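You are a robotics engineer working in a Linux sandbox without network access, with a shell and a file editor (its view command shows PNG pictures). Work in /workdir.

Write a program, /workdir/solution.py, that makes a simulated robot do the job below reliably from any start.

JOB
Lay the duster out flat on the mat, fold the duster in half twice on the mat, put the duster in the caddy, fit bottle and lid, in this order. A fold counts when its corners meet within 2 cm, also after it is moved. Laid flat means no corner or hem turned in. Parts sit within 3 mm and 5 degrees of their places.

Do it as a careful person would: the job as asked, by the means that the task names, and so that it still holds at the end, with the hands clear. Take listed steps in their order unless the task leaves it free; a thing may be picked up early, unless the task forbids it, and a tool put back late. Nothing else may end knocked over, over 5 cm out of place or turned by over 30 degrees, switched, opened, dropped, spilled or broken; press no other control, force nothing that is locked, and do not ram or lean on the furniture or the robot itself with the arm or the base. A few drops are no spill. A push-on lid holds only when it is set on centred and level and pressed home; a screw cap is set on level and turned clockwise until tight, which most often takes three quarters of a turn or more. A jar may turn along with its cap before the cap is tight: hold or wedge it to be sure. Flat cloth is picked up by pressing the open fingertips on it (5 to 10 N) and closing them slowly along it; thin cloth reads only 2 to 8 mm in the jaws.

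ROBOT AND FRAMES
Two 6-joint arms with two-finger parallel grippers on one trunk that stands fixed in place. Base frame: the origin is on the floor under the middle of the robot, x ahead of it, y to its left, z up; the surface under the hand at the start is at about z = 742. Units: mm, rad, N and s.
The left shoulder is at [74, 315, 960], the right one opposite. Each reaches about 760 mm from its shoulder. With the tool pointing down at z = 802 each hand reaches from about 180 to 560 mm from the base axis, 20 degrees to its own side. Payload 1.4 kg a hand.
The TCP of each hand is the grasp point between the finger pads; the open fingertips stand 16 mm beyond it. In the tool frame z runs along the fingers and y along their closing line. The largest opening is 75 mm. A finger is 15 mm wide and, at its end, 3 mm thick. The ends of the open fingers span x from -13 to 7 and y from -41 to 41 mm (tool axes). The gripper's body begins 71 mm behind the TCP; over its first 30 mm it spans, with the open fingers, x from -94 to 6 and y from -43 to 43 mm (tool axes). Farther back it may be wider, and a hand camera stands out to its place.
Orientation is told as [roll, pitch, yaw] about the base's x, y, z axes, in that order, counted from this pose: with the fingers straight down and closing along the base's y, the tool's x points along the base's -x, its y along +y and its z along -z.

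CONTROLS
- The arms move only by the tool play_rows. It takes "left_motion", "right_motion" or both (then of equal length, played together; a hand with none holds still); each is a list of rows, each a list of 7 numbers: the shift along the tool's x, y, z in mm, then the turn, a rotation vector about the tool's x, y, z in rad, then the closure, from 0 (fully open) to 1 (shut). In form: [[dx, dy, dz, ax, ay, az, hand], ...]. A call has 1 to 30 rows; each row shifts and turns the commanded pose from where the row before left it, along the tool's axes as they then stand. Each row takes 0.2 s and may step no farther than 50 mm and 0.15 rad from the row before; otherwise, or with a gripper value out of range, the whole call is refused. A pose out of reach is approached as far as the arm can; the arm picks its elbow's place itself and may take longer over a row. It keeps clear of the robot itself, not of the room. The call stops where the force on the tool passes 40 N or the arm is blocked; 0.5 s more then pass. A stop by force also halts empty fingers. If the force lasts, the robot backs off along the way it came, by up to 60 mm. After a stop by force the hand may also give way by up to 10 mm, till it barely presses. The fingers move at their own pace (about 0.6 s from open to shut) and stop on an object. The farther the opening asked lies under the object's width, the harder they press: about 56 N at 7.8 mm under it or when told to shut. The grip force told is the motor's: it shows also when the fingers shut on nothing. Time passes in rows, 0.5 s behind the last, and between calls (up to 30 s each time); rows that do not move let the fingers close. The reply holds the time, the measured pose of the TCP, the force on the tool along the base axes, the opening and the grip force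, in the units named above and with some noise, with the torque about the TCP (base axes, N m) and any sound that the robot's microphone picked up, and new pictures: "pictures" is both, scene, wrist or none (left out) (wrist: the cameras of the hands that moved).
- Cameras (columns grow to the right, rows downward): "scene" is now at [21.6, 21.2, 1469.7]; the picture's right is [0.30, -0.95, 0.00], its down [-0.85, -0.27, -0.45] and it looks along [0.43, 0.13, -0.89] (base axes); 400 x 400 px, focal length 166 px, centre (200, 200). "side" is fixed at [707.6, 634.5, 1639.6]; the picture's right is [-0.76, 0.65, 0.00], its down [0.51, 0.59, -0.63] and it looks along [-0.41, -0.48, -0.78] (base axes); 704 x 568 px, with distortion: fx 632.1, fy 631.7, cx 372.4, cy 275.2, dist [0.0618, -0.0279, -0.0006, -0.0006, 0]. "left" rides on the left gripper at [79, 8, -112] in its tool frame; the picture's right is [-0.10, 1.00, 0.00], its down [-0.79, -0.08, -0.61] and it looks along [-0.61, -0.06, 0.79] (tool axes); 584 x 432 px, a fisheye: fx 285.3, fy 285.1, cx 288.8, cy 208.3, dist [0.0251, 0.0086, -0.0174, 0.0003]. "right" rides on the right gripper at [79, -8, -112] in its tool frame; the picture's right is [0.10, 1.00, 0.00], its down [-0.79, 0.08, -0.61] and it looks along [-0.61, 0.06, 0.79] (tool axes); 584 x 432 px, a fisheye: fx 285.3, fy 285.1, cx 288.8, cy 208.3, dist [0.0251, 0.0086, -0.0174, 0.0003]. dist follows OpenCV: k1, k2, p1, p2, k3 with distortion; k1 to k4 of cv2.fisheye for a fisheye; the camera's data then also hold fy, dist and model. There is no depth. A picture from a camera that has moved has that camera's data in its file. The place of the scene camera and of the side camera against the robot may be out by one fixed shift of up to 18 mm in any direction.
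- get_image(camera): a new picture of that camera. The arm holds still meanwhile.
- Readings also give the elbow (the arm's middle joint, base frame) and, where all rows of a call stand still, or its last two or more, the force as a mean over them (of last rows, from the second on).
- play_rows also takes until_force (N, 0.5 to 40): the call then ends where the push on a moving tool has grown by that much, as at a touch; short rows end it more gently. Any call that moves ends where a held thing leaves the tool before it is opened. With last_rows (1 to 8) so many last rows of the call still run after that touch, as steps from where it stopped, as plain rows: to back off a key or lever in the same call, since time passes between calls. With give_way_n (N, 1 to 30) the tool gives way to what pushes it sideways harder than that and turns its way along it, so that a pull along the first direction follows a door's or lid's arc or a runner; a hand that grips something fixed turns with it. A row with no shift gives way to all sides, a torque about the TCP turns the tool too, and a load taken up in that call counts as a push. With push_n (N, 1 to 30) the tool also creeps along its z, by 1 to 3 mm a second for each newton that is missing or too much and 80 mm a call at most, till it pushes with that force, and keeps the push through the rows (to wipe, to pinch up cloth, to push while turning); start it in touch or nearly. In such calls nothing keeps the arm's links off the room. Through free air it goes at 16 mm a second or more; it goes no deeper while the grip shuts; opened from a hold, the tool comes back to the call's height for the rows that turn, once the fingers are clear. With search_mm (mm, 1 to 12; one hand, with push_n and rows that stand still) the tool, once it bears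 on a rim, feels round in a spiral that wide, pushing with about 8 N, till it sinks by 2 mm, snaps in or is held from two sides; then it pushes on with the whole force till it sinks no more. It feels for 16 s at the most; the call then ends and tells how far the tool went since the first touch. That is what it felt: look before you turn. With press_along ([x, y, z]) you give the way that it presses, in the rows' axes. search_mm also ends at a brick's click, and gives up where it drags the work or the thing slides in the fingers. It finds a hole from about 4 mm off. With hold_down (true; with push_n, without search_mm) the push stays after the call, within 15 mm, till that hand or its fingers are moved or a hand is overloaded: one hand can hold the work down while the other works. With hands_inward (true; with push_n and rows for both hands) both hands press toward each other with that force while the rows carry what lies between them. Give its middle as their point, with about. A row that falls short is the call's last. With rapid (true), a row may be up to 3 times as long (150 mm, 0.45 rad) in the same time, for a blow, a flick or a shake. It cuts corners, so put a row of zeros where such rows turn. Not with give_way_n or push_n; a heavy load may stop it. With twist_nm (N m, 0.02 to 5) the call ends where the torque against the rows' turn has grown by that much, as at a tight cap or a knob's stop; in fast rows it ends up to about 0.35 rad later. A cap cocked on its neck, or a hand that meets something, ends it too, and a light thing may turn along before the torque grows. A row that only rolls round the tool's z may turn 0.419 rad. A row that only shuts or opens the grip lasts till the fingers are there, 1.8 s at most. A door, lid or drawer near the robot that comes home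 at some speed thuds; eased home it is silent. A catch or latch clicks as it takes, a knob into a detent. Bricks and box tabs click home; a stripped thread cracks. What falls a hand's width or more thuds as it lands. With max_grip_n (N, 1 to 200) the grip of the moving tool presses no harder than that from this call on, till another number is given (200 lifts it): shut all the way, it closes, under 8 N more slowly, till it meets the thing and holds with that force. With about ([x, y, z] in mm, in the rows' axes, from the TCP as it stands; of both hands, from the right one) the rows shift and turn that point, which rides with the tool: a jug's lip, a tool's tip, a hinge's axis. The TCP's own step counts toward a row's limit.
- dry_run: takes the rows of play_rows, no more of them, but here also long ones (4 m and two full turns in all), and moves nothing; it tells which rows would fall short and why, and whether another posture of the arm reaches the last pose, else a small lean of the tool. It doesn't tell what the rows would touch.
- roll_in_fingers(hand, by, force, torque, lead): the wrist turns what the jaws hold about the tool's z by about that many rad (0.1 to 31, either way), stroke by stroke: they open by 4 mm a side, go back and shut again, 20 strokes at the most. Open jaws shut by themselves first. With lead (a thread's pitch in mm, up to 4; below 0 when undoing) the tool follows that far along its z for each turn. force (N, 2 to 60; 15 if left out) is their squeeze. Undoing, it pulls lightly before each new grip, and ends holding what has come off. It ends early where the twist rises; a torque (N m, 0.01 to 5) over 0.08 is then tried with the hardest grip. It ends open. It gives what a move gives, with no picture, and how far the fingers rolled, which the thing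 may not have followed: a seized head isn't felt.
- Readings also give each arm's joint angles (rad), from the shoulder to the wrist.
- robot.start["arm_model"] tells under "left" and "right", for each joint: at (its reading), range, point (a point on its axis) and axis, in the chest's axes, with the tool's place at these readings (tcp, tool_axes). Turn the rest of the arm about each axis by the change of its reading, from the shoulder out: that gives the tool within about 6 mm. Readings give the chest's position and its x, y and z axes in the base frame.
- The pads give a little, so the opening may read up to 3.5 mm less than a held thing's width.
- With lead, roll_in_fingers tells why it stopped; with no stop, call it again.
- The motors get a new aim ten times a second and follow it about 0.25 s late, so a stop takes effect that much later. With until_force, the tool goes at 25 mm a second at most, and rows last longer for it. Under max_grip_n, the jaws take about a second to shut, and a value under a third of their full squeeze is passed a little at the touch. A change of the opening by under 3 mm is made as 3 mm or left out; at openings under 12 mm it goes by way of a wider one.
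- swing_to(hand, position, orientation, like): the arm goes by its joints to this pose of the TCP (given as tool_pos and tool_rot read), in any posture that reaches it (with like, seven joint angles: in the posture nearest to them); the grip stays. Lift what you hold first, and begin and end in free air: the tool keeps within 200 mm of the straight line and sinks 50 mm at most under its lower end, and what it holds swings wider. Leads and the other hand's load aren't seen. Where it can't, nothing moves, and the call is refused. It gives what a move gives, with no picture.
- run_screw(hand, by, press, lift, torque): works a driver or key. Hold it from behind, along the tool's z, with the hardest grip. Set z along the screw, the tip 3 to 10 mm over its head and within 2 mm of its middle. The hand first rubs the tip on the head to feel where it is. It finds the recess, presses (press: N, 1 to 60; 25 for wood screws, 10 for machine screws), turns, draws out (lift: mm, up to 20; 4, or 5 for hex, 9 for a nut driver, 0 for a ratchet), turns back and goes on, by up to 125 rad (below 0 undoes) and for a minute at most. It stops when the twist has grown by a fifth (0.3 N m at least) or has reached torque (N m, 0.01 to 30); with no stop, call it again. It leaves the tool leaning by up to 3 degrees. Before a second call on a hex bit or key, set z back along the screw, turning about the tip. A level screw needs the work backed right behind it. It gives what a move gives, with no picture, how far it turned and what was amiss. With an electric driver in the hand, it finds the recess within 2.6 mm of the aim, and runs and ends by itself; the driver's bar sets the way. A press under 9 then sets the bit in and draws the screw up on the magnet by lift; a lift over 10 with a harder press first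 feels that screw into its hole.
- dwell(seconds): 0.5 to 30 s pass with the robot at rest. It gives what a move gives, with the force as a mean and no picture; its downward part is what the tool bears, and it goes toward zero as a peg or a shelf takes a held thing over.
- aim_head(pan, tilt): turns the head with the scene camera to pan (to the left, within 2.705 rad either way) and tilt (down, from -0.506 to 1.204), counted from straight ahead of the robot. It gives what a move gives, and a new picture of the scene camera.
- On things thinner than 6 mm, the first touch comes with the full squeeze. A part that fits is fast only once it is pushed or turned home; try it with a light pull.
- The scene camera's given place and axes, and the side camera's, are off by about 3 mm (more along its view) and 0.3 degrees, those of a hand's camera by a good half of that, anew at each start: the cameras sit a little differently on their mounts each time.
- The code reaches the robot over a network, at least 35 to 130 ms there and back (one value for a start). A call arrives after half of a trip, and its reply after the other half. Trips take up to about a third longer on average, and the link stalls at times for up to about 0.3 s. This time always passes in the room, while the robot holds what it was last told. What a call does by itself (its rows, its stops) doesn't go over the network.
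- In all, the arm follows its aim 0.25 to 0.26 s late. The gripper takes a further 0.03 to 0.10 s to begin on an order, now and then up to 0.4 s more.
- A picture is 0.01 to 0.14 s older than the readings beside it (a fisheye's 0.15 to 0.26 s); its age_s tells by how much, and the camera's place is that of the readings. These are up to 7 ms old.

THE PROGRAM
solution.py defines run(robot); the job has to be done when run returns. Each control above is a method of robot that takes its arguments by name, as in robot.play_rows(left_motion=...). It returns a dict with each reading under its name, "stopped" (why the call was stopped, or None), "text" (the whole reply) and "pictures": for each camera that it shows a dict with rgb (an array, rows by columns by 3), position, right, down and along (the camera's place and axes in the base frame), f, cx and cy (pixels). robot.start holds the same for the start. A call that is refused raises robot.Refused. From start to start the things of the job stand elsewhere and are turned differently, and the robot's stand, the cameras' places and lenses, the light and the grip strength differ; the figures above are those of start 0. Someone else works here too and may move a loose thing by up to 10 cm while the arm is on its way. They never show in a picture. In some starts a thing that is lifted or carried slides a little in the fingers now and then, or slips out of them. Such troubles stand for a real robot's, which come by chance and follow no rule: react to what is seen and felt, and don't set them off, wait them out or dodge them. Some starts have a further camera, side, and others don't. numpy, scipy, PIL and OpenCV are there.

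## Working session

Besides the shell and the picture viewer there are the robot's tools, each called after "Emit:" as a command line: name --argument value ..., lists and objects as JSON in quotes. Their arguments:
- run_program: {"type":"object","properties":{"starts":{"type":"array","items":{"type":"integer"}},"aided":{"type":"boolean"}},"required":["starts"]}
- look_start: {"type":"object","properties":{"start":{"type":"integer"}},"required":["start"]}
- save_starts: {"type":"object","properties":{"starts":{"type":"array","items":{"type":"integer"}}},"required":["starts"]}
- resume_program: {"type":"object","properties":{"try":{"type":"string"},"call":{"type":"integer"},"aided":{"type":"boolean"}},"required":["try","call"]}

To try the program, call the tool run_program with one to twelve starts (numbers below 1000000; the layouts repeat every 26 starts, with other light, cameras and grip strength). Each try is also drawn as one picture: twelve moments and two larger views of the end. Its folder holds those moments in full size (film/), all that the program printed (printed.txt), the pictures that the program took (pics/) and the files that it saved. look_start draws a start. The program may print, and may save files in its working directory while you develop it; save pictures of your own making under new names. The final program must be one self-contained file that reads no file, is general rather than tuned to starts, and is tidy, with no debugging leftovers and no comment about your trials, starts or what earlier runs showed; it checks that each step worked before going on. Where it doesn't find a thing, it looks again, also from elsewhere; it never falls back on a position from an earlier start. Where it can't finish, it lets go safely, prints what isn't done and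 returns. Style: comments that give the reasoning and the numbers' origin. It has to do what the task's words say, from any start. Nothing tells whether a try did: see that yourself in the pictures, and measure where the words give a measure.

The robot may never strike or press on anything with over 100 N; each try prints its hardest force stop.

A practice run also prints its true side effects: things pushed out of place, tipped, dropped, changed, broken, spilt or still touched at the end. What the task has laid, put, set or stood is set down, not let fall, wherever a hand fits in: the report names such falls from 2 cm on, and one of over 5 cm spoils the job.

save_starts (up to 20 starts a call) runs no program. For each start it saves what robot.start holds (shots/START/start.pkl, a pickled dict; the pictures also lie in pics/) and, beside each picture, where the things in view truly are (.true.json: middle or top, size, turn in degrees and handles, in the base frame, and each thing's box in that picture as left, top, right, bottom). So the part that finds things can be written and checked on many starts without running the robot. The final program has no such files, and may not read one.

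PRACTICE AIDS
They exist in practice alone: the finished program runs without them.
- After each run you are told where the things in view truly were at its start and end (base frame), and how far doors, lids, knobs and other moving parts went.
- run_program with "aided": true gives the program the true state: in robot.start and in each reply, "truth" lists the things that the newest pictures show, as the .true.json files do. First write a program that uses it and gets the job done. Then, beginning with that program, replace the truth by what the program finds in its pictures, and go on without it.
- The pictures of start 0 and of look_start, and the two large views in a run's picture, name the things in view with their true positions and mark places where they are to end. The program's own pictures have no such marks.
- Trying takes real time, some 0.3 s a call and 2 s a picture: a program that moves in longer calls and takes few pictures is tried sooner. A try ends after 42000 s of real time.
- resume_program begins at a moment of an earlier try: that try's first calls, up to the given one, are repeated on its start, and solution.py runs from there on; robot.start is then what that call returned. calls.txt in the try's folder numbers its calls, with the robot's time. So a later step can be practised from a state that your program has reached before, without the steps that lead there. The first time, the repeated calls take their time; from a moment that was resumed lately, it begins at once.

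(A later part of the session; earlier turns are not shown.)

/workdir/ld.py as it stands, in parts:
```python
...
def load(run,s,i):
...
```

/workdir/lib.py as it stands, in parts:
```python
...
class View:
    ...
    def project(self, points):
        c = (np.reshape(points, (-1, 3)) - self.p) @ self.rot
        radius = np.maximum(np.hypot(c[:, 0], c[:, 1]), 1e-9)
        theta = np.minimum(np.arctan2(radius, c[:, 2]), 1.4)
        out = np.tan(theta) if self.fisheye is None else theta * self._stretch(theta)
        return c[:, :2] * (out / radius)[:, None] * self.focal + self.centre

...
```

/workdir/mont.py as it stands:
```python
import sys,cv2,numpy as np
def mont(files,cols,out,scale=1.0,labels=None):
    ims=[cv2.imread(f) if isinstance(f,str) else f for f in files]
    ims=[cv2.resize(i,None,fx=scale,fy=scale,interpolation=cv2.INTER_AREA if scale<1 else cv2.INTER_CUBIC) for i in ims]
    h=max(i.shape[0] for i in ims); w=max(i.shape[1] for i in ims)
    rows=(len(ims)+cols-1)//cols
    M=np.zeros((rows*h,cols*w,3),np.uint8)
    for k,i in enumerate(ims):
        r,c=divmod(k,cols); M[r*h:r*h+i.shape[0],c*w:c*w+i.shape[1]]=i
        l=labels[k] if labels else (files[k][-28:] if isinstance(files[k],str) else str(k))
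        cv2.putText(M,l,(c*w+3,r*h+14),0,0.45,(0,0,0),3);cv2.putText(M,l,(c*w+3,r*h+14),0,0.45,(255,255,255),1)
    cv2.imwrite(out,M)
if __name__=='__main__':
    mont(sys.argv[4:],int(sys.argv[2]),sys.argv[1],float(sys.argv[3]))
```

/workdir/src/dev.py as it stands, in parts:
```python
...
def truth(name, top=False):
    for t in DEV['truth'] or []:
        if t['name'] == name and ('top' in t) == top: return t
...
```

```bash
cd /workdir; cat hw.py ld.py; cat src/p02_camera.py
```

```text
import sys
from ld import *
# hw.py run s:i ... : middle of hand pictures (round the jaws)
run=sys.argv[1]; ims=[];labs=[]
for a in sys.argv[2:]:
    s,i=a.split(':'); v=load(run,s,int(i))
    if v is None: continue
    uv=v.project(np.array(v.truth['duster']['own_corners'])); im=cv2.resize(v.rgb[40:340,120:460,::-1],None,fx=1.1,fy=1.1,interpolation=cv2.INTER_CUBIC)
    for j,p in enumerate(uv): cv2.putText(im,str(j),tuple(int(np.clip(x,-99,999)) for x in (p-(120,40))*1.1),0,.5,(0,0,255),1)
    ims.append(im); labs.append(a+' '+v.label)
mont(ims,4,'v/a.png',1.0,labs)
import pickle,glob,cv2,numpy as np
from lib import *
from mont import mont
def load(run,s,i):
    d=glob.glob(f'runs/{run}_start{s}')[0]
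    if i<0: i+=len(glob.glob(d+'/views/*.png'))
    im=cv2.imread(f'{d}/views/{i:03d}.png')
    if im is None: return None
    dd,label,tr,calls,mat=pickle.load(open(f'{d}/views/{i:03d}.pkl','rb'))
    v=object.__new__(View); v.__dict__.update(dd); v.rgb=im[:,:,::-1].copy()
    v.smooth=cv2.GaussianBlur(v.rgb.astype(np.float32),(0,0),0.7); v.share=v.smooth/(v.smooth.sum(2,keepdims=True)+20)
    if hasattr(v,'covered'): v.covered=np.unpackbits(v.covered).reshape(v.rgb.shape[:2])>0
    v.label=label; v.mat=Square(mat['centre'],mat['yaw'],mat['half']) if mat else None; v.truth={}
    for t in tr or []: v.truth[t['name']+('T' if 'top' in t else '')]=t
    if 'matT' in v.truth and mat:
        v.off=at(v.mat.centre-np.array(v.truth['matT']['top'][:2]),0); v.C=np.array(v.truth['duster']['own_corners'])+v.off
    return v
def ortho(v,c,half=200,res=1.0,z=744):
    g=np.arange(half,-half,-res); X,Y=np.meshgrid(c[0]+g,c[1]+g,indexing='ij')
    uv=v.project(np.c_[X.ravel(),Y.ravel(),np.full(X.size,z)]).reshape(*X.shape,2).astype(np.float32)
    return cv2.remap(v.rgb[:,:,::-1].copy(),uv[...,0],uv[...,1],cv2.INTER_CUBIC), lambda p:(int(round((c[1]+half-p[1])/res)),int(round((c[0]+half-p[0])/res)))
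def shown(v,half=200,res=1.0,c=None):
    im,px=ortho(v,np.array(v.truth['duster']['centre'])[:2]+v.off[:2] if c is None else c,half,res)
    im=cv2.convertScaleAbs(im,alpha=min(2.5,200/np.percentile(im[...,2],97)))
    if hasattr(v,'C'):
      for k,p in enumerate(v.C):
        q=v.on_plane(v.project(p),744)[0]; cv2.circle(im,px(q),int(7/res),(0,0,255) if p[2]<752 else (255,0,255),1)
    return im,px
def cover(v):
    if not hasattr(v,'covered'):
        uv=np.stack(np.meshgrid(np.arange(584),np.arange(432)),-1); v.covered=behind_gripper(uv,v.width)
    return v


# ----------------------------------------------------------------------------
# Cameras and colours
# ----------------------------------------------------------------------------

class View:
    """One picture with its lens and its place."""

    def __init__(self, picture):
        self.rgb = np.asarray(picture["rgb"])
        self.p = np.array(picture["position"], float)
        axes = np.array([picture["right"], picture["down"], picture["along"]], float)
        self.rot = Rotation.from_matrix(axes.T).as_matrix()
        self.focal = np.array([picture["f"], picture.get("fy", picture["f"])], float)
        self.centre = np.array([picture["cx"], picture["cy"]], float) - 0.5   # pixel middles are whole numbers here
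        self.fisheye = np.array(picture["dist"][:4]) if picture.get("model") == "fisheye" else None
        self.smooth = cv2.GaussianBlur(self.rgb.astype(np.float32), (0, 0), 0.7)
        # Shares of red, green and blue don't depend on the light; the 20 calms the noise in the dark.
        self.share = self.smooth / (self.smooth.sum(2, keepdims=True) + 20)

    def _stretch(self, theta):
        return 1 + sum(k * theta ** (2 * i + 2) for i, k in enumerate(self.fisheye))

    def rays(self, uv):
        """Unit rays of pixels, in the camera's axes."""
        m = (np.reshape(uv, (-1, 2)) - self.centre) / self.focal
        radius = np.maximum(np.hypot(*m.T), 1e-9)
        theta = np.arctan(radius)
        if self.fisheye is not None:
            for _ in range(8):
                theta = radius / self._stretch(theta)
        return np.c_[m * (np.sin(theta) / radius)[:, None], np.cos(theta)]

    def project(self, points):
        c = (np.reshape(points, (-1, 3)) - self.p) @ self.rot
        radius = np.maximum(np.hypot(c[:, 0], c[:, 1]), 1e-9)
        theta = np.minimum(np.arctan2(radius, c[:, 2]), 1.4)
        out = np.tan(theta) if self.fisheye is None else theta * self._stretch(theta)
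        return c[:, :2] * (out / radius)[:, None] * self.focal + self.centre

    def on_plane(self, uv, z):
        d = self.rays(uv) @ self.rot.T
        return self.p + d * ((z - self.p[2]) / np.minimum(d[:, 2], -0.02))[:, None]

    def inside(self, uv, border=3):
        """In the frame and, for a fisheye, in its image circle (radius about 305 px)."""
        rows, cols = self.rgb.shape[:2]
        ok = np.all((uv >= border) & (uv <= np.array([cols, rows]) - 1 - border), axis=-1)
        return ok & (np.linalg.norm(uv - self.centre, axis=-1) < 300 - border)

    # The mat has about 0.3 more blue than red in its shares, the bluish-grey table under 0.08.
    def blue(self):
        r, g, b = np.moveaxis(self.share, 2, 0)
        return (b - r > 0.16) & (b - g > 0.07)

    def yellowness(self):
        """About 0.3 on the duster, 0 on anything grey, below 0 on the mat and the lid."""
        r, g, b = np.moveaxis(self.share, 2, 0)
        return np.minimum(r, g) - b - np.maximum(r - g - 0.1, 0)

    def yellow(self):
        return self.yellowness() > 0.11

    def cyan(self):
        """0 to 1. Of its excess of blue over red, the mat has about 0.44 in green too, the bottle 0.16 more."""
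        r, g, b = np.moveaxis(self.share, 2, 0)
        hue, blue = (g - r) / np.maximum(b - r, 0.01), self.blue()
        mat = np.median(hue[blue]) if blue.sum() > 5000 else 0.44
        return ramp(hue - mat, 0.03, 0.13) * ramp(b - r, 0.09, 0.2) * (hue < 0.85)

    def ridges(self):
        """Thin bright lines stand out here, by about 0.17 for the caddy's rim."""
        shade = np.log(self.rgb.sum(2, dtype=np.float32) + 30)
        return cv2.GaussianBlur(shade, (0, 0), 0.8) - cv2.GaussianBlur(shade, (0, 0), 2.5)

    def red(self):
        r, g, b = np.moveaxis(self.share, 2, 0)
        return (r - g > 0.10) & (g - b < 0.06)

    def grey(self):
        return np.ptp(self.share, axis=2) < 0.12


def hand_camera(hand):
    """Place and axes of a hand's camera in its tool frame, as the task gives them."""
    s = SIDE[hand]
    axes = np.array([[-0.10 * s, 1.0, 0.0], [-0.79, -0.08 * s, -0.61], [-0.61, -0.06 * s, 0.79]])
    return np.array([79.0, 8.0 * s, -112.0]), Rotation.from_matrix(axes.T).as_matrix()


def behind_gripper(uv, width):
    """Which pixels of a hand's picture its own gripper may hide (outline read off the pictures)."""
    across, v = np.abs(uv[..., 0] - 290), uv[..., 1]
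    inner = width * 0.98   # the fingertips part by about 2 px for each mm of opening
    finger = (v > 155) & (across > 0.85 * inner - 8) & (across < inner + 14 + (v - 155) * (0.6 + width / 220))
    return finger | ((v > 285) & (across < 215))


def sample(image, uv):
    return ndimage.map_coordinates(image, [uv[..., 1], uv[..., 0]], order=1, mode="nearest")


def blobs(mask, least):
    """The connected parts of a mask with at least so many pixels, largest first."""
    count, labels, stats, _ = cv2.connectedComponentsWithStats(mask.astype(np.uint8))
    order = sorted(range(1, count), key=lambda i: -stats[i, cv2.CC_STAT_AREA])
    return [labels == i for i in order if stats[i, cv2.CC_STAT_AREA] >= least]


def outline(mask, step=2):
    """Points on the outer border of a mask, with their outward normals."""
    contours, _ = cv2.findContours(mask.astype(np.uint8), cv2.RETR_EXTERNAL, cv2.CHAIN_APPROX_NONE)
    uv = np.vstack([c[::step, 0] for c in contours] + [np.zeros((0, 2))]).astype(float)
    soft = cv2.GaussianBlur(mask.astype(np.float32), (0, 0), 2.5)
    normal = -np.c_[sample(cv2.Sobel(soft, -1, 1, 0), uv), sample(cv2.Sobel(soft, -1, 0, 1), uv)]
    return uv, normal / (np.linalg.norm(normal, axis=1, keepdims=True) + 1e-9)


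def sharpen_edge(image, uv, normal):
    """Moves border points along their normals to where `image` rises most."""
    steps = np.arange(-3.5, 4.6, 0.5)
    profile = sample(image, uv[:, None] + steps[:, None] * normal[:, None])
    rise = np.maximum(np.diff(profile, axis=1), 0) ** 2
    return uv + normal * ((rise @ (steps[1:] - 0.25)) / (rise.sum(1) + 1e-9))[:, None]


class Square:
    """A level square, such as the mat or the caddy's rim; with two halves, a rectangle."""

    def __init__(self, centre, yaw, half):
        self.centre, self.yaw, self.half = np.array(centre[:2], float), float(yaw), np.array(half, float)
        self.axes = np.array([along(yaw), along(yaw + np.pi / 2)])

    def local(self, points):
        return (np.asarray(points)[..., :2] - self.centre) @ self.axes.T

    def place(self, local):
        return self.centre + np.asarray(local, float) @ self.axes

    def outside(self, points):
        """How far points lie outside the nearest side (below 0 inside)."""
        return (np.abs(self.local(points)) - self.half).max(-1)

    def distance(self, points):
        return np.linalg.norm(np.maximum(np.abs(self.local(points)) - self.half, 0), axis=-1)

    def nearest(self, point, margin):
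        """The place nearest to the point that lies this far inside."""
        play = np.maximum(self.half - margin, 0)
        return self.place(np.clip(self.local(point), -play, play))

    def room(self, points, way):
        """How far the foremost of these points is from the side that lies in this direction."""
        axis = np.argmax(np.abs(self.axes @ way))
        return float(self.half[axis] - (self.local(points)[:, axis] * np.sign(self.axes[axis] @ way)).max())

    def side_of(self, points):
        """0 to 3 for the side that each point lies at."""
        q = self.local(points)
        return np.where(np.abs(q[:, 0]) > np.abs(q[:, 1]), 2 * (q[:, 0] < 0), 1 + 2 * (q[:, 1] < 0))

    def corners(self):
        return self.place(self.half * np.array([[-1, -1], [1, -1], [1, 1], [-1, 1]]))


def mat_border(view):
    """Pixels where the blue mat meets the bare table, to a fraction of a pixel."""
    blue = cv2.morphologyEx(view.blue().astype(np.uint8), cv2.MORPH_OPEN, np.ones((3, 3)))
    parts = blobs(blue, 0.003 * blue.size)
    if not parts:
        return np.zeros((0, 2))
    uv, normal = outline(np.any(parts, axis=0), 2 if view.fisheye is not None else 1)
    beyond, within, red = uv + 4 * normal, uv - 4 * normal, view.smooth[..., 0]
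    ok = view.inside(beyond) & (sample(view.grey().astype(np.float32), beyond) > 0.9)
    ok &= sample(red, beyond) > 1.35 * sample(red, within) + 5   # the table is lighter, the gripper darker
    return sharpen_edge(0.6 * red + 0.4 * view.smooth[..., 1], uv[ok], normal[ok])


def border_misfit(square, z, rays, p, rot):
    """About how many radians each ray misses the square's nearest side by, and its point."""
    d = rays @ rot.T
    dive = np.minimum(d[:, 2], -0.05)
    length = (z - p[2]) / dive
    points = p + d * length[:, None]
    crossing = np.sum(d[:, :2] * square.axes[square.side_of(points) % 2], axis=1)
    return square.outside(points) / length * -dive / np.hypot(dive, crossing), points
```

```bash
cd /workdir; cat > hx.py <<'E'
import sys
from ld import *
# hx.py run cols scale s:i ... : whole pictures, own corners marked; side views are cropped round the duster
run=sys.argv[1]; cols=int(sys.argv[2]); sc=float(sys.argv[3]); ims=[];labs=[]
for a in sys.argv[4:]:
    s,i=a.split(':'); v=load(run,s,int(i))
    if v is None: continue
    im=v.rgb[:,:,::-1].copy(); C=getattr(v,'C',None)
    if C is not None and v.fisheye is None: C=C-v.off
    if v.fisheye is None and C is not None:
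        c=v.project(np.array(v.truth['duster']['centre'])[None])[0].astype(int); x0,y0=max(c[0]-117,0),max(c[1]-86,0); im=cv2.resize(im[y0:y0+173,x0:x0+234],(584,432),interpolation=cv2.INTER_CUBIC); uv=(v.project(C)-(x0,y0))*2.5
    elif C is not None: uv=v.project(C)
    else: uv=[]; im=cv2.resize(im,(584,432))
    for j,p in enumerate(uv): p=tuple(int(np.clip(x,-99,999)) for x in p); cv2.circle(im,p,2,(0,0,255),-1); cv2.putText(im,str(j),p,0,.6,(0,0,255),1)
    ims.append(cv2.convertScaleAbs(im,alpha=min(2.,215/np.percentile(im,99)))); labs.append(a+' '+v.label)
mont(ims,cols,'v/a.png',sc,labs)
E
python3 hx.py 026 3 0.85 50:2 50:3 50:4 50:5 50:12 50:13; grep -h 'PINCH\|AT\|lifted' runs/025_start45/dev.txt runs/024*/dev.txt | cut -c1-200 | head -30
```

```text
[6 264s] PINCH right Spot [535.6 -36.3 744. ] q 0.00 angle 0.00 own 1 120.48 bite 40 draw 0.00 cost 0.00 yaw 94 pitch 0.60 shift [0. 0. 0.] err [-2.1 -1.2  2.9] F [-3.  -2.   8.4]
[8 268s] lifted [3.4]
[11 270s] AT lift 45 60 moving [2, 1] [[-11, 4, 6], [-10, 12, 6]] static [[279, 10, 4], [285, 10, 1]] A [[49, 95, 54]] B [[-26, -24, 88]] w 3.40 56.30 max 296.05
[14 273s] AT lift 85 90 moving [2, 1] [[0, -7, 25], [4, 1, 29]] static [[279, 10, 4], [285, 10, 1]] A [[77, 67, 86]] B [[-26, -24, 88]] w 3.40 56.30 max 286.41
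[17 274s] AT lift 110 98 moving [2, 1] [[36, -32, 27], [37, -19, 27]] static [[279, 10, 4], [285, 10, 1]] A [[97, 50, 93]] B [[-26, -24, 88]] w 3.40 56.30 max 253.58
[19 277s] AT above moving [2, 1] [[36, -32, 27], [37, -19, 27]] static [[279, 10, 4], [285, 10, 1]] A [[97, 50, 93]] B [[43, -23, 84]] w 3.40 56.30 max 253.58
[22 280s] AT astride moving [2, 1] [[37, -33, 26], [38, -19, 27]] static [[279, 10, 4], [285, 10, 1]] A [[98, 50, 93]] B [[62, 3, 33]] w 3.40 56.30 max 252.71
[25 282s] AT shut moving [2, 1] [[39, -31, 26], [36, -23, 29]] static [[279, 10, 4], [285, 10, 1]] A [[98, 50, 93]] B [[59, 6, 36]] w 3.40 2.50 max 252.76
[28 286s] AT up moving [2, 1] [[103, -10, 97], [103, -4, 99]] static [[279, 10, 4], [285, 10, 1]] A [[104, 113, 95]] B [[106, 33, 90]] w 3.40 2.50 max 207.40
[31 289s] AT over moving [2, 1] [[215, -15, 69], [215, -9, 71]] static [[279, 10, 4], [285, 10, 1]] A [[211, 109, 68]] B [[214, 28, 61]] w 3.40 2.50 max 100.51
[35 293s] AT laid moving [2, 1] [[256, -2, 26], [255, 4, 28]] static [[280, 10, 5], [285, 10, 1]] A [[237, 121, 37]] B [[250, 42, 17]] w 3.60 2.50 max 40.72
[37 295s] AT open moving [2, 1] [[282, 3, 22], [281, 9, 23]] static [[282, 10, 4], [285, 10, 1]] A [[235, 123, 38]] B [[270, 38, 8]] w 23.80 23.50 max 22.29
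[41 298s] AT free moving [2, 1] [[296, 11, 2], [293, 16, 5]] static [[285, 16, 3], [286, 12, 1]] A [[276, 138, 98]] B [[291, 42, 86]] w 23.50 23.50 max 12.21
[6 262s] AT down moving [2, 1] [[-1, 0, 6], [0, 7, 5]] static [[293, 0, 4], [297, 1, 1]] A [[11, 135, 10]] B [[-26, -24, 87]] w 40.00 56.30 max 297.98
[10 267s] AT lift 50 70 moving [2, 1] [[-2, 6, 7], [1, 9, 5]] static [[292, 1, 4], [297, 1, 1]] A [[48, 100, 65]] B [[-27, -24, 87]] w 2.20 56.30 max 299.03
[13 269s] AT lift 95 100 moving [2, 1] [[12, -9, 27], [18, -3, 31]] static [[292, 1, 4], [297, 1, 1]] A [[83, 68, 95]] B [[-27, -24, 87]] w 2.20 56.30 max 285.90
[16 270s] AT lift 120 108 moving [2, 1] [[66, -43, 14], [58, -26, 11]] static [[292, 1, 4], [297, 1, 1]] A [[101, 52, 103]] B [[-27, -24, 87]] w 2.20 56.30 max 240.62
[18 274s] AT above moving [2, 1] [[67, -43, 14], [59, -27, 11]] static [[292, 1, 4], [297, 1, 1]] A [[101, 52, 103]] B [[65, -30, 77]] w 2.20 56.30 max 239.82
[21 277s] AT astride moving [2, 1] [[67, -43, 14], [59, -27, 11]] static [[292, 1, 4], [297, 1, 1]] A [[101, 52, 103]] B [[76, 0, 26]] w 2.20 56.30 max 239.82
[24 279s] AT shut moving [2, 1] [[57, -37, 14], [60, -24, 8]] static [[292, 1, 4], [297, 1, 1]] A [[101, 51, 103]] B [[74, 2, 27]] w 2.20 2.50 max 242.89
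[27 282s] AT up moving [2, 1] [[100, -3, 87], [101, 7, 80]] static [[292, 0, 4], [297, 1, 1]] A [[106, 116, 96]] B [[103, 41, 92]] w 2.20 2.50 max 214.84
[30 286s] AT over moving [2, 1] [[221, -5, 63], [220, 5, 56]] static [[292, 0, 4], [297, 1, 1]] A [[225, 113, 66]] B [[219, 39, 68]] w 2.20 2.50 max 97.86
[34 290s] AT laid moving [2, 1] [[270, 4, 16], [268, 15, 10]] static [[293, -1, 6], [297, 1, 1]] A [[279, 123, 16]] B [[269, 48, 20]] w 2.20 2.50 max 33.30
[36 296s] AT open moving [2, 1] [[302, 1, 15], [270, 7, 7]] static [[293, -1, 6], [297, 1, 1]] A [[280, 126, 14]] B [[269, 39, 13]] w 24.10 24.40 max 33.85
[40 300s] AT free moving [2, 1] [[300, -6, 3], [270, 7, 8]] static [[293, -1, 5], [297, 1, 1]] A [[307, 133, 95]] B [[306, 34, 91]] w 24.10 24.40 max 32.63
```

View /workdir/v/a.png

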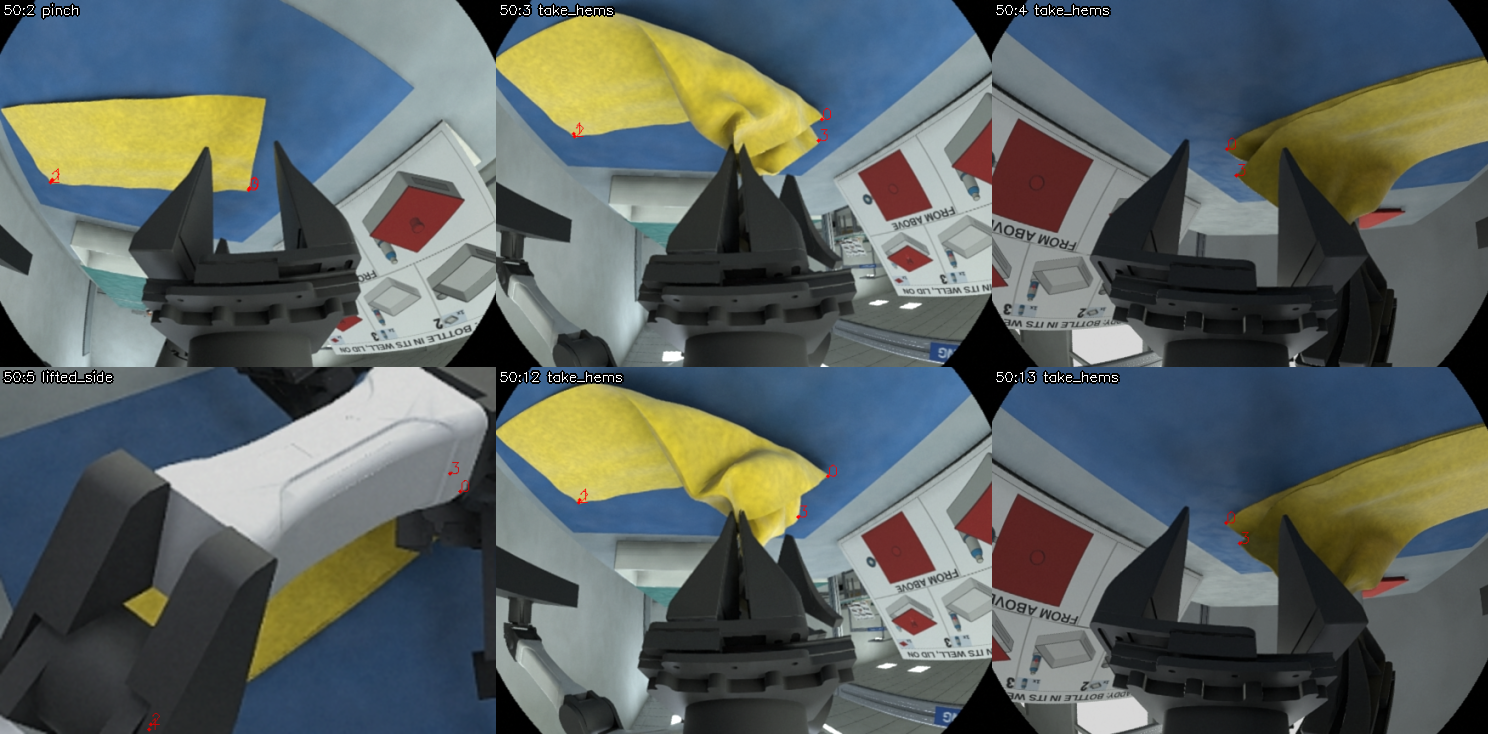

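```bash
cd /workdir; grep -n "Ain" e14.py | cut -c1-400; sed -n 1,22p e10.py | cut -c1-330
```

```text
23:        st = stances_at(rig, cl, place(V['Ain'], W-12, 0), [heading(-w)], [.6])[0][1]; g = Grip(None, st, V['Abite'], np.zeros(2), 0)
47:P = dict(far=1, A='lip', Ain=16, Abite=40, bite=56, lifts=[(50, 70), (95, 100), (120, 108)], deep=18, pitch=.7, pitch2=.1, lagA=0); P['from'] = 35
def stack_grips(rig, hand, spot, out, inward, V, pitches=PITCHES, facing=False):
    kind, depth, inset = V['kind'], V['depth'], V['inset']
    diag = unit(out - inward)
    if kind == 'S':
        offset, closing, bite, draw, face = -depth*diag, left_of(diag), min(2*depth+18, 75), 0, -diag
    elif kind == 'T':
        offset, closing, bite, draw, face = inset*inward - 26*out, -out, 44, 1, inward
    else:
        if kind == 'L': out, inward = -inward, -out
        if kind == 'D': out, inset = diag, 0
        clear = 4 if kind == 'D' else 8
        bite = min(depth+clear, 75); offset, closing, draw, face = inset*inward + (clear-bite/2)*out, -out, 1, inward
    yaws = [heading(face)] if facing else heading(closing) + np.array([-.5, .5])*np.pi
    gs = []
    for more, st in stances_at(rig, hand, at(spot.tip[:2]+offset, MAT_Z), yaws, pitches):
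        if abs(along(st.yaw) @ closing) > .25: continue
        g = Grip(spot if isinstance(spot, Corner) else None, st, bite, draw*bite/2*closing, more, V['step']/2 if kind not in 'ST' else 0)
        if not V['keep']: g.step = 0
        g.full = draw*bite/2*closing
        if not V['drawn']: g.draw *= 0
        g.tip = spot.tip; gs.append(g)
    return gs
```

```bash
cd /workdir; grep -h 'TRIAL 2' runs/015*/dev.txt | sed 's/.*TRIAL 2//; s/"//g; s/before.*held/held/; s/after.*//' | sort | cut -c1-170; grep -h 'PAIR' runs/015*/dev.txt | sed 's/.*PAIR//; s/"//g; s/held.*//' | sort | cut -c1-170
```

```text
 {kind: D, depth: 36, inset: 20, step: 2.4, keep: 1, drawn: 1, force: 3.0, press: 0} pitch 0.8 ids [0, 3] OK w 2.40 held [[-34, 16, 38], [-37, 8, 48]] 
 {kind: D, depth: 48, inset: 10, step: 2.4, keep: 0, drawn: 1, force: 3.0, press: 0} pitch -0.0 ids [3, 0] OK w 1.90 held [[-34, 36, 51], [-39, 30, 75]] 
 {kind: L, depth: 36, inset: 10, step: 2.4, keep: 0, drawn: 1, force: 3.0, press: 1} pitch 0.7 ids [0, 3] BAD w 2.40 held [[1, 2, 1], [-9, 25, 52]] 
 {kind: L, depth: 62, inset: 20, step: 4.8, keep: 1, drawn: 1, force: 3.0, press: 0} pitch 0.7 ids [0, 3] OK w 3.80 held [[4, 52, 55], [-15, 50, 66]] 
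 {kind: S, depth: 28, inset: 20, step: 4.8, keep: 0, drawn: 0, force: 7.0, press: 0} pitch 0.5 ids [2, 1] OK w 2.40 held [[-20, 15, 59], [-11, 4, 44]] 
 {kind: E, depth: 48, inset: 12, step: 2.4, keep: 0, drawn: 1, force: 6.0} E first 0 ids [0, 1] BAD w [2.3, 3.8] gap0 4.69 
 {kind: E, depth: 48, inset: 12, step: 2.4, keep: 0, drawn: 1, force: 6.0} E first 0 ids [0, 1] BAD w [8.0, 3.5] gap0 4.58 
 {kind: E, depth: 48, inset: 12, step: 2.4, keep: 0, drawn: 1, force: 6.0} T first 0 ids [0, 1] OK w [7.8, 1.7] gap0 6.08 
 {kind: E, depth: 48, inset: 12, step: 2.4, keep: 0, drawn: 1, force: 6.0} T first 0 ids [0, 3] OK w [1.9, 1.4] gap0 10.72 
 {kind: E, depth: 48, inset: 12, step: 2.4, keep: 0, drawn: 1, force: 6.0} T first 0 ids [0, 3] OK w [2.4, 2.2] gap0 59.11 
 {kind: S, depth: 24, inset: 12, step: 2.4, keep: 0, drawn: 1, force: 6.0} T first 25 ids [2, 1] OK w [2.3, 2.2] gap0 11.83 
 {kind: S, depth: 28, inset: 10, step: 4.8, keep: 0, drawn: 1, force: 7.0, press: 0} T first 0 ids [0, 3] OK w [3.4, 2.8] gap0 16.55 
 {kind: S, depth: 28, inset: 20, step: 4.8, keep: 0, drawn: 1, force: 7.0, press: 0} T first 0 ids [2, 1] BAD w [8.8, 1.8] gap0 59.38 
 {kind: S, depth: 28, inset: 20, step: 4.8, keep: 0, drawn: 1, force: 7.0, press: 0} T first 0 ids [2, 1] OK w [4.5, 1.8] gap0 8.00 
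```

```bash
cd /workdir; sed -n '/^def facing/,$p' src/p01_geometry.py; grep -n 'JOINT_M' src/p01_geometry.py | head -3; cat t44.py fk.py
```

```text
def facing(yaw, pitch=0.0, roll=0.0):
    """Fingers down, closing across the heading `yaw`, then swung forward by `pitch` and to the left by `roll`.

    The hand's camera is at the back and looks along that heading."""
    return turn(yaw * UP) @ turn([0, -pitch, 0]) @ turn([roll, 0, 0]) @ FINGERS_DOWN


class Stance:
    """Where the middle of the fingertips is (x = -3, z = 16 in the tool) and how the hand faces."""

    def __init__(self, tips, yaw, pitch=0.0, roll=0.0):
        self.tips, self.yaw, self.pitch, self.roll = np.array(tips, float), float(yaw), float(pitch), float(roll)

    def moved(self, shift):
        return Stance(self.tips + shift, self.yaw, self.pitch, self.roll)

    def raised_to(self, z):
        return self.moved((z - self.tips[2]) * UP)

    def swung(self, way):
        """The fingers swung further toward this level direction, by its length in rad."""
        ahead = along(self.yaw)
        return Stance(self.tips, self.yaw, self.pitch + way @ ahead, self.roll + way @ left_of(ahead))

    def pointing(self):
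        return facing(self.yaw, self.pitch, self.roll)[:, 2]

    def leant(self, hand, lean):
        rot = turn(at(lean * along(bearing(hand, self.tips) - np.pi / 2), 0)) @ facing(self.yaw, self.pitch, self.roll)
        return self.tips - rot @ (-3, 0, TIP), rot

    def lean(self, hand):
        """How far the hand must swing away from its shoulder to get there; None if it cannot."""
        for high in np.arange(0, 1.75, 0.1):
            if reaches(hand, *self.leant(hand, high)):
                low = max(high - 0.1, 0)
                for _ in range(5 if high else 0):
                    middle = (low + high) / 2
                    low, high = (low, middle) if reaches(hand, *self.leant(hand, middle)) else (middle, high)
                return high
        return None

    def eased(self, hand):
        """With the yaw turned back where the last joint would pass its end stop."""
        stance = self.moved(0)
        for _ in range(4):
            last = inverse(hand, *stance.leant(hand, 0))[0][5]
            if abs(last) <= 1.905:
                break
            stance.yaw -= SIDE[hand] * (last - np.clip(last, -1.9, 1.9))
        return stance

    def pose(self, hand):
        """The tool's pose; for a place that is too far, or too near the robot, at the nearest one that will do."""
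        stance = self
        for _ in range(20):
            stance = stance.eased(hand)
            lean = stance.lean(hand)
            if lean is None:
                shift = 15 * unit(at(arm_base(hand) + (250, 0, 0) - stance.tips, 0))
            else:
                pose = stance.leant(hand, lean)
                lacking = -body_gap(hand, inverse(hand, *pose)[0]) if stance.tips[0] < 380 else 0
                if lacking <= 0:
                    return pose
                shift = (lacking + 1, 0, 0)
            stance = stance.moved(shift)
        raise Failed("the %s hand cannot get there" % hand)


def backed(pose, distance):
    return pose[0] - distance * pose[1][:, 2], pose[1]


def stance_of(p, rot):
    yaw, back, roll = Rotation.from_matrix(rot @ FINGERS_DOWN).as_euler("ZYX")
    return Stance(p + rot @ (-3, 0, TIP), yaw, -back, roll)


def poses_of(stances):
    return {hand: stance.pose(hand) for hand, stance in stances.items()}


def angles_of(poses):
    return {hand: inverse(hand, *pose)[0] for hand, pose in poses.items()}


def wrist_yaw(hand, tips, yaw, most=1.8):
    """The yaw nearest to `yaw` that the last joint allows at this place."""
    home = bearing(hand, tips)
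    return home + float(np.clip(wrap(yaw - home), -most, most))
26:JOINT_MIN = np.array([-2.50, -1.45, 0.60, -1.49, 0.10, -2.00])   # the elbow is straight at 0.24
27:JOINT_MAX = np.array([2.50, 2.00, 2.95, 1.49, 3.04, 2.00])
135:    return left >= spare and np.all(q >= JOINT_MIN + margin) and np.all(q <= JOINT_MAX - margin)
from fk import *
import time
for mat in [(380,-50),(380,150),(450,50),(530,-50),(530,150),(480,100),(420,0)]:
    rig=fake(mat); t=time.time()
    g,d=plan_first_fold(rig,Square(work_square(rig).centre,0,(147.,147.)))
    p=Doubling(rig,Square(d.centre,heading(d.way),(72,147.5)))
    print(mat,'%.1fs'%(time.time()-t),[(h,x.stance.tips[:2].round(),round(x.stance.yaw,1),round(x.stance.pitch,1)) for h,x in g.items()],'c',d.centre,'way',d.way.round(1),'twist %.2f run %d cost %.2f'%(d.twist,d.run,d.cost()),'| dbl %.2f'%p.cost,p.lean,'grip %.2f'%p.grip.cost,'astride %.2f'%p.astride(p.corner)[0],'watch %.2f'%strain(rig,{p.first:p.lifted,p.second:p.watching()}))
import numpy as np
G={'__name__':'sol'}; exec(compile(open('/workdir/solution.py').read(),'solution.py','exec'),G); globals().update({k:v for k,v in G.items() if k!='__name__'})
G['say']=lambda *a:None
class A: pass
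def fake(mat,left=210):
    rig=object.__new__(Rig); rig.mat=Square(mat,0,210); rig.room={'caddy':(Square(np.array(mat)+(-40,-345),0,100),795.)}
    rig.room.update(leaflet_boxes(rig.mat,210)); rig.arms={}
    rig.floor=Square(rig.mat.place((0,(left-210)/2)),0,(210,(left+210)/2))
    for h in SIDE:
        a=A(); a.goal=rest_stance(h).pose(h); a.calibration=Calibration(h); a.calibration.mean[24:26]=0; rig.arms[h]=a
    return rig
```

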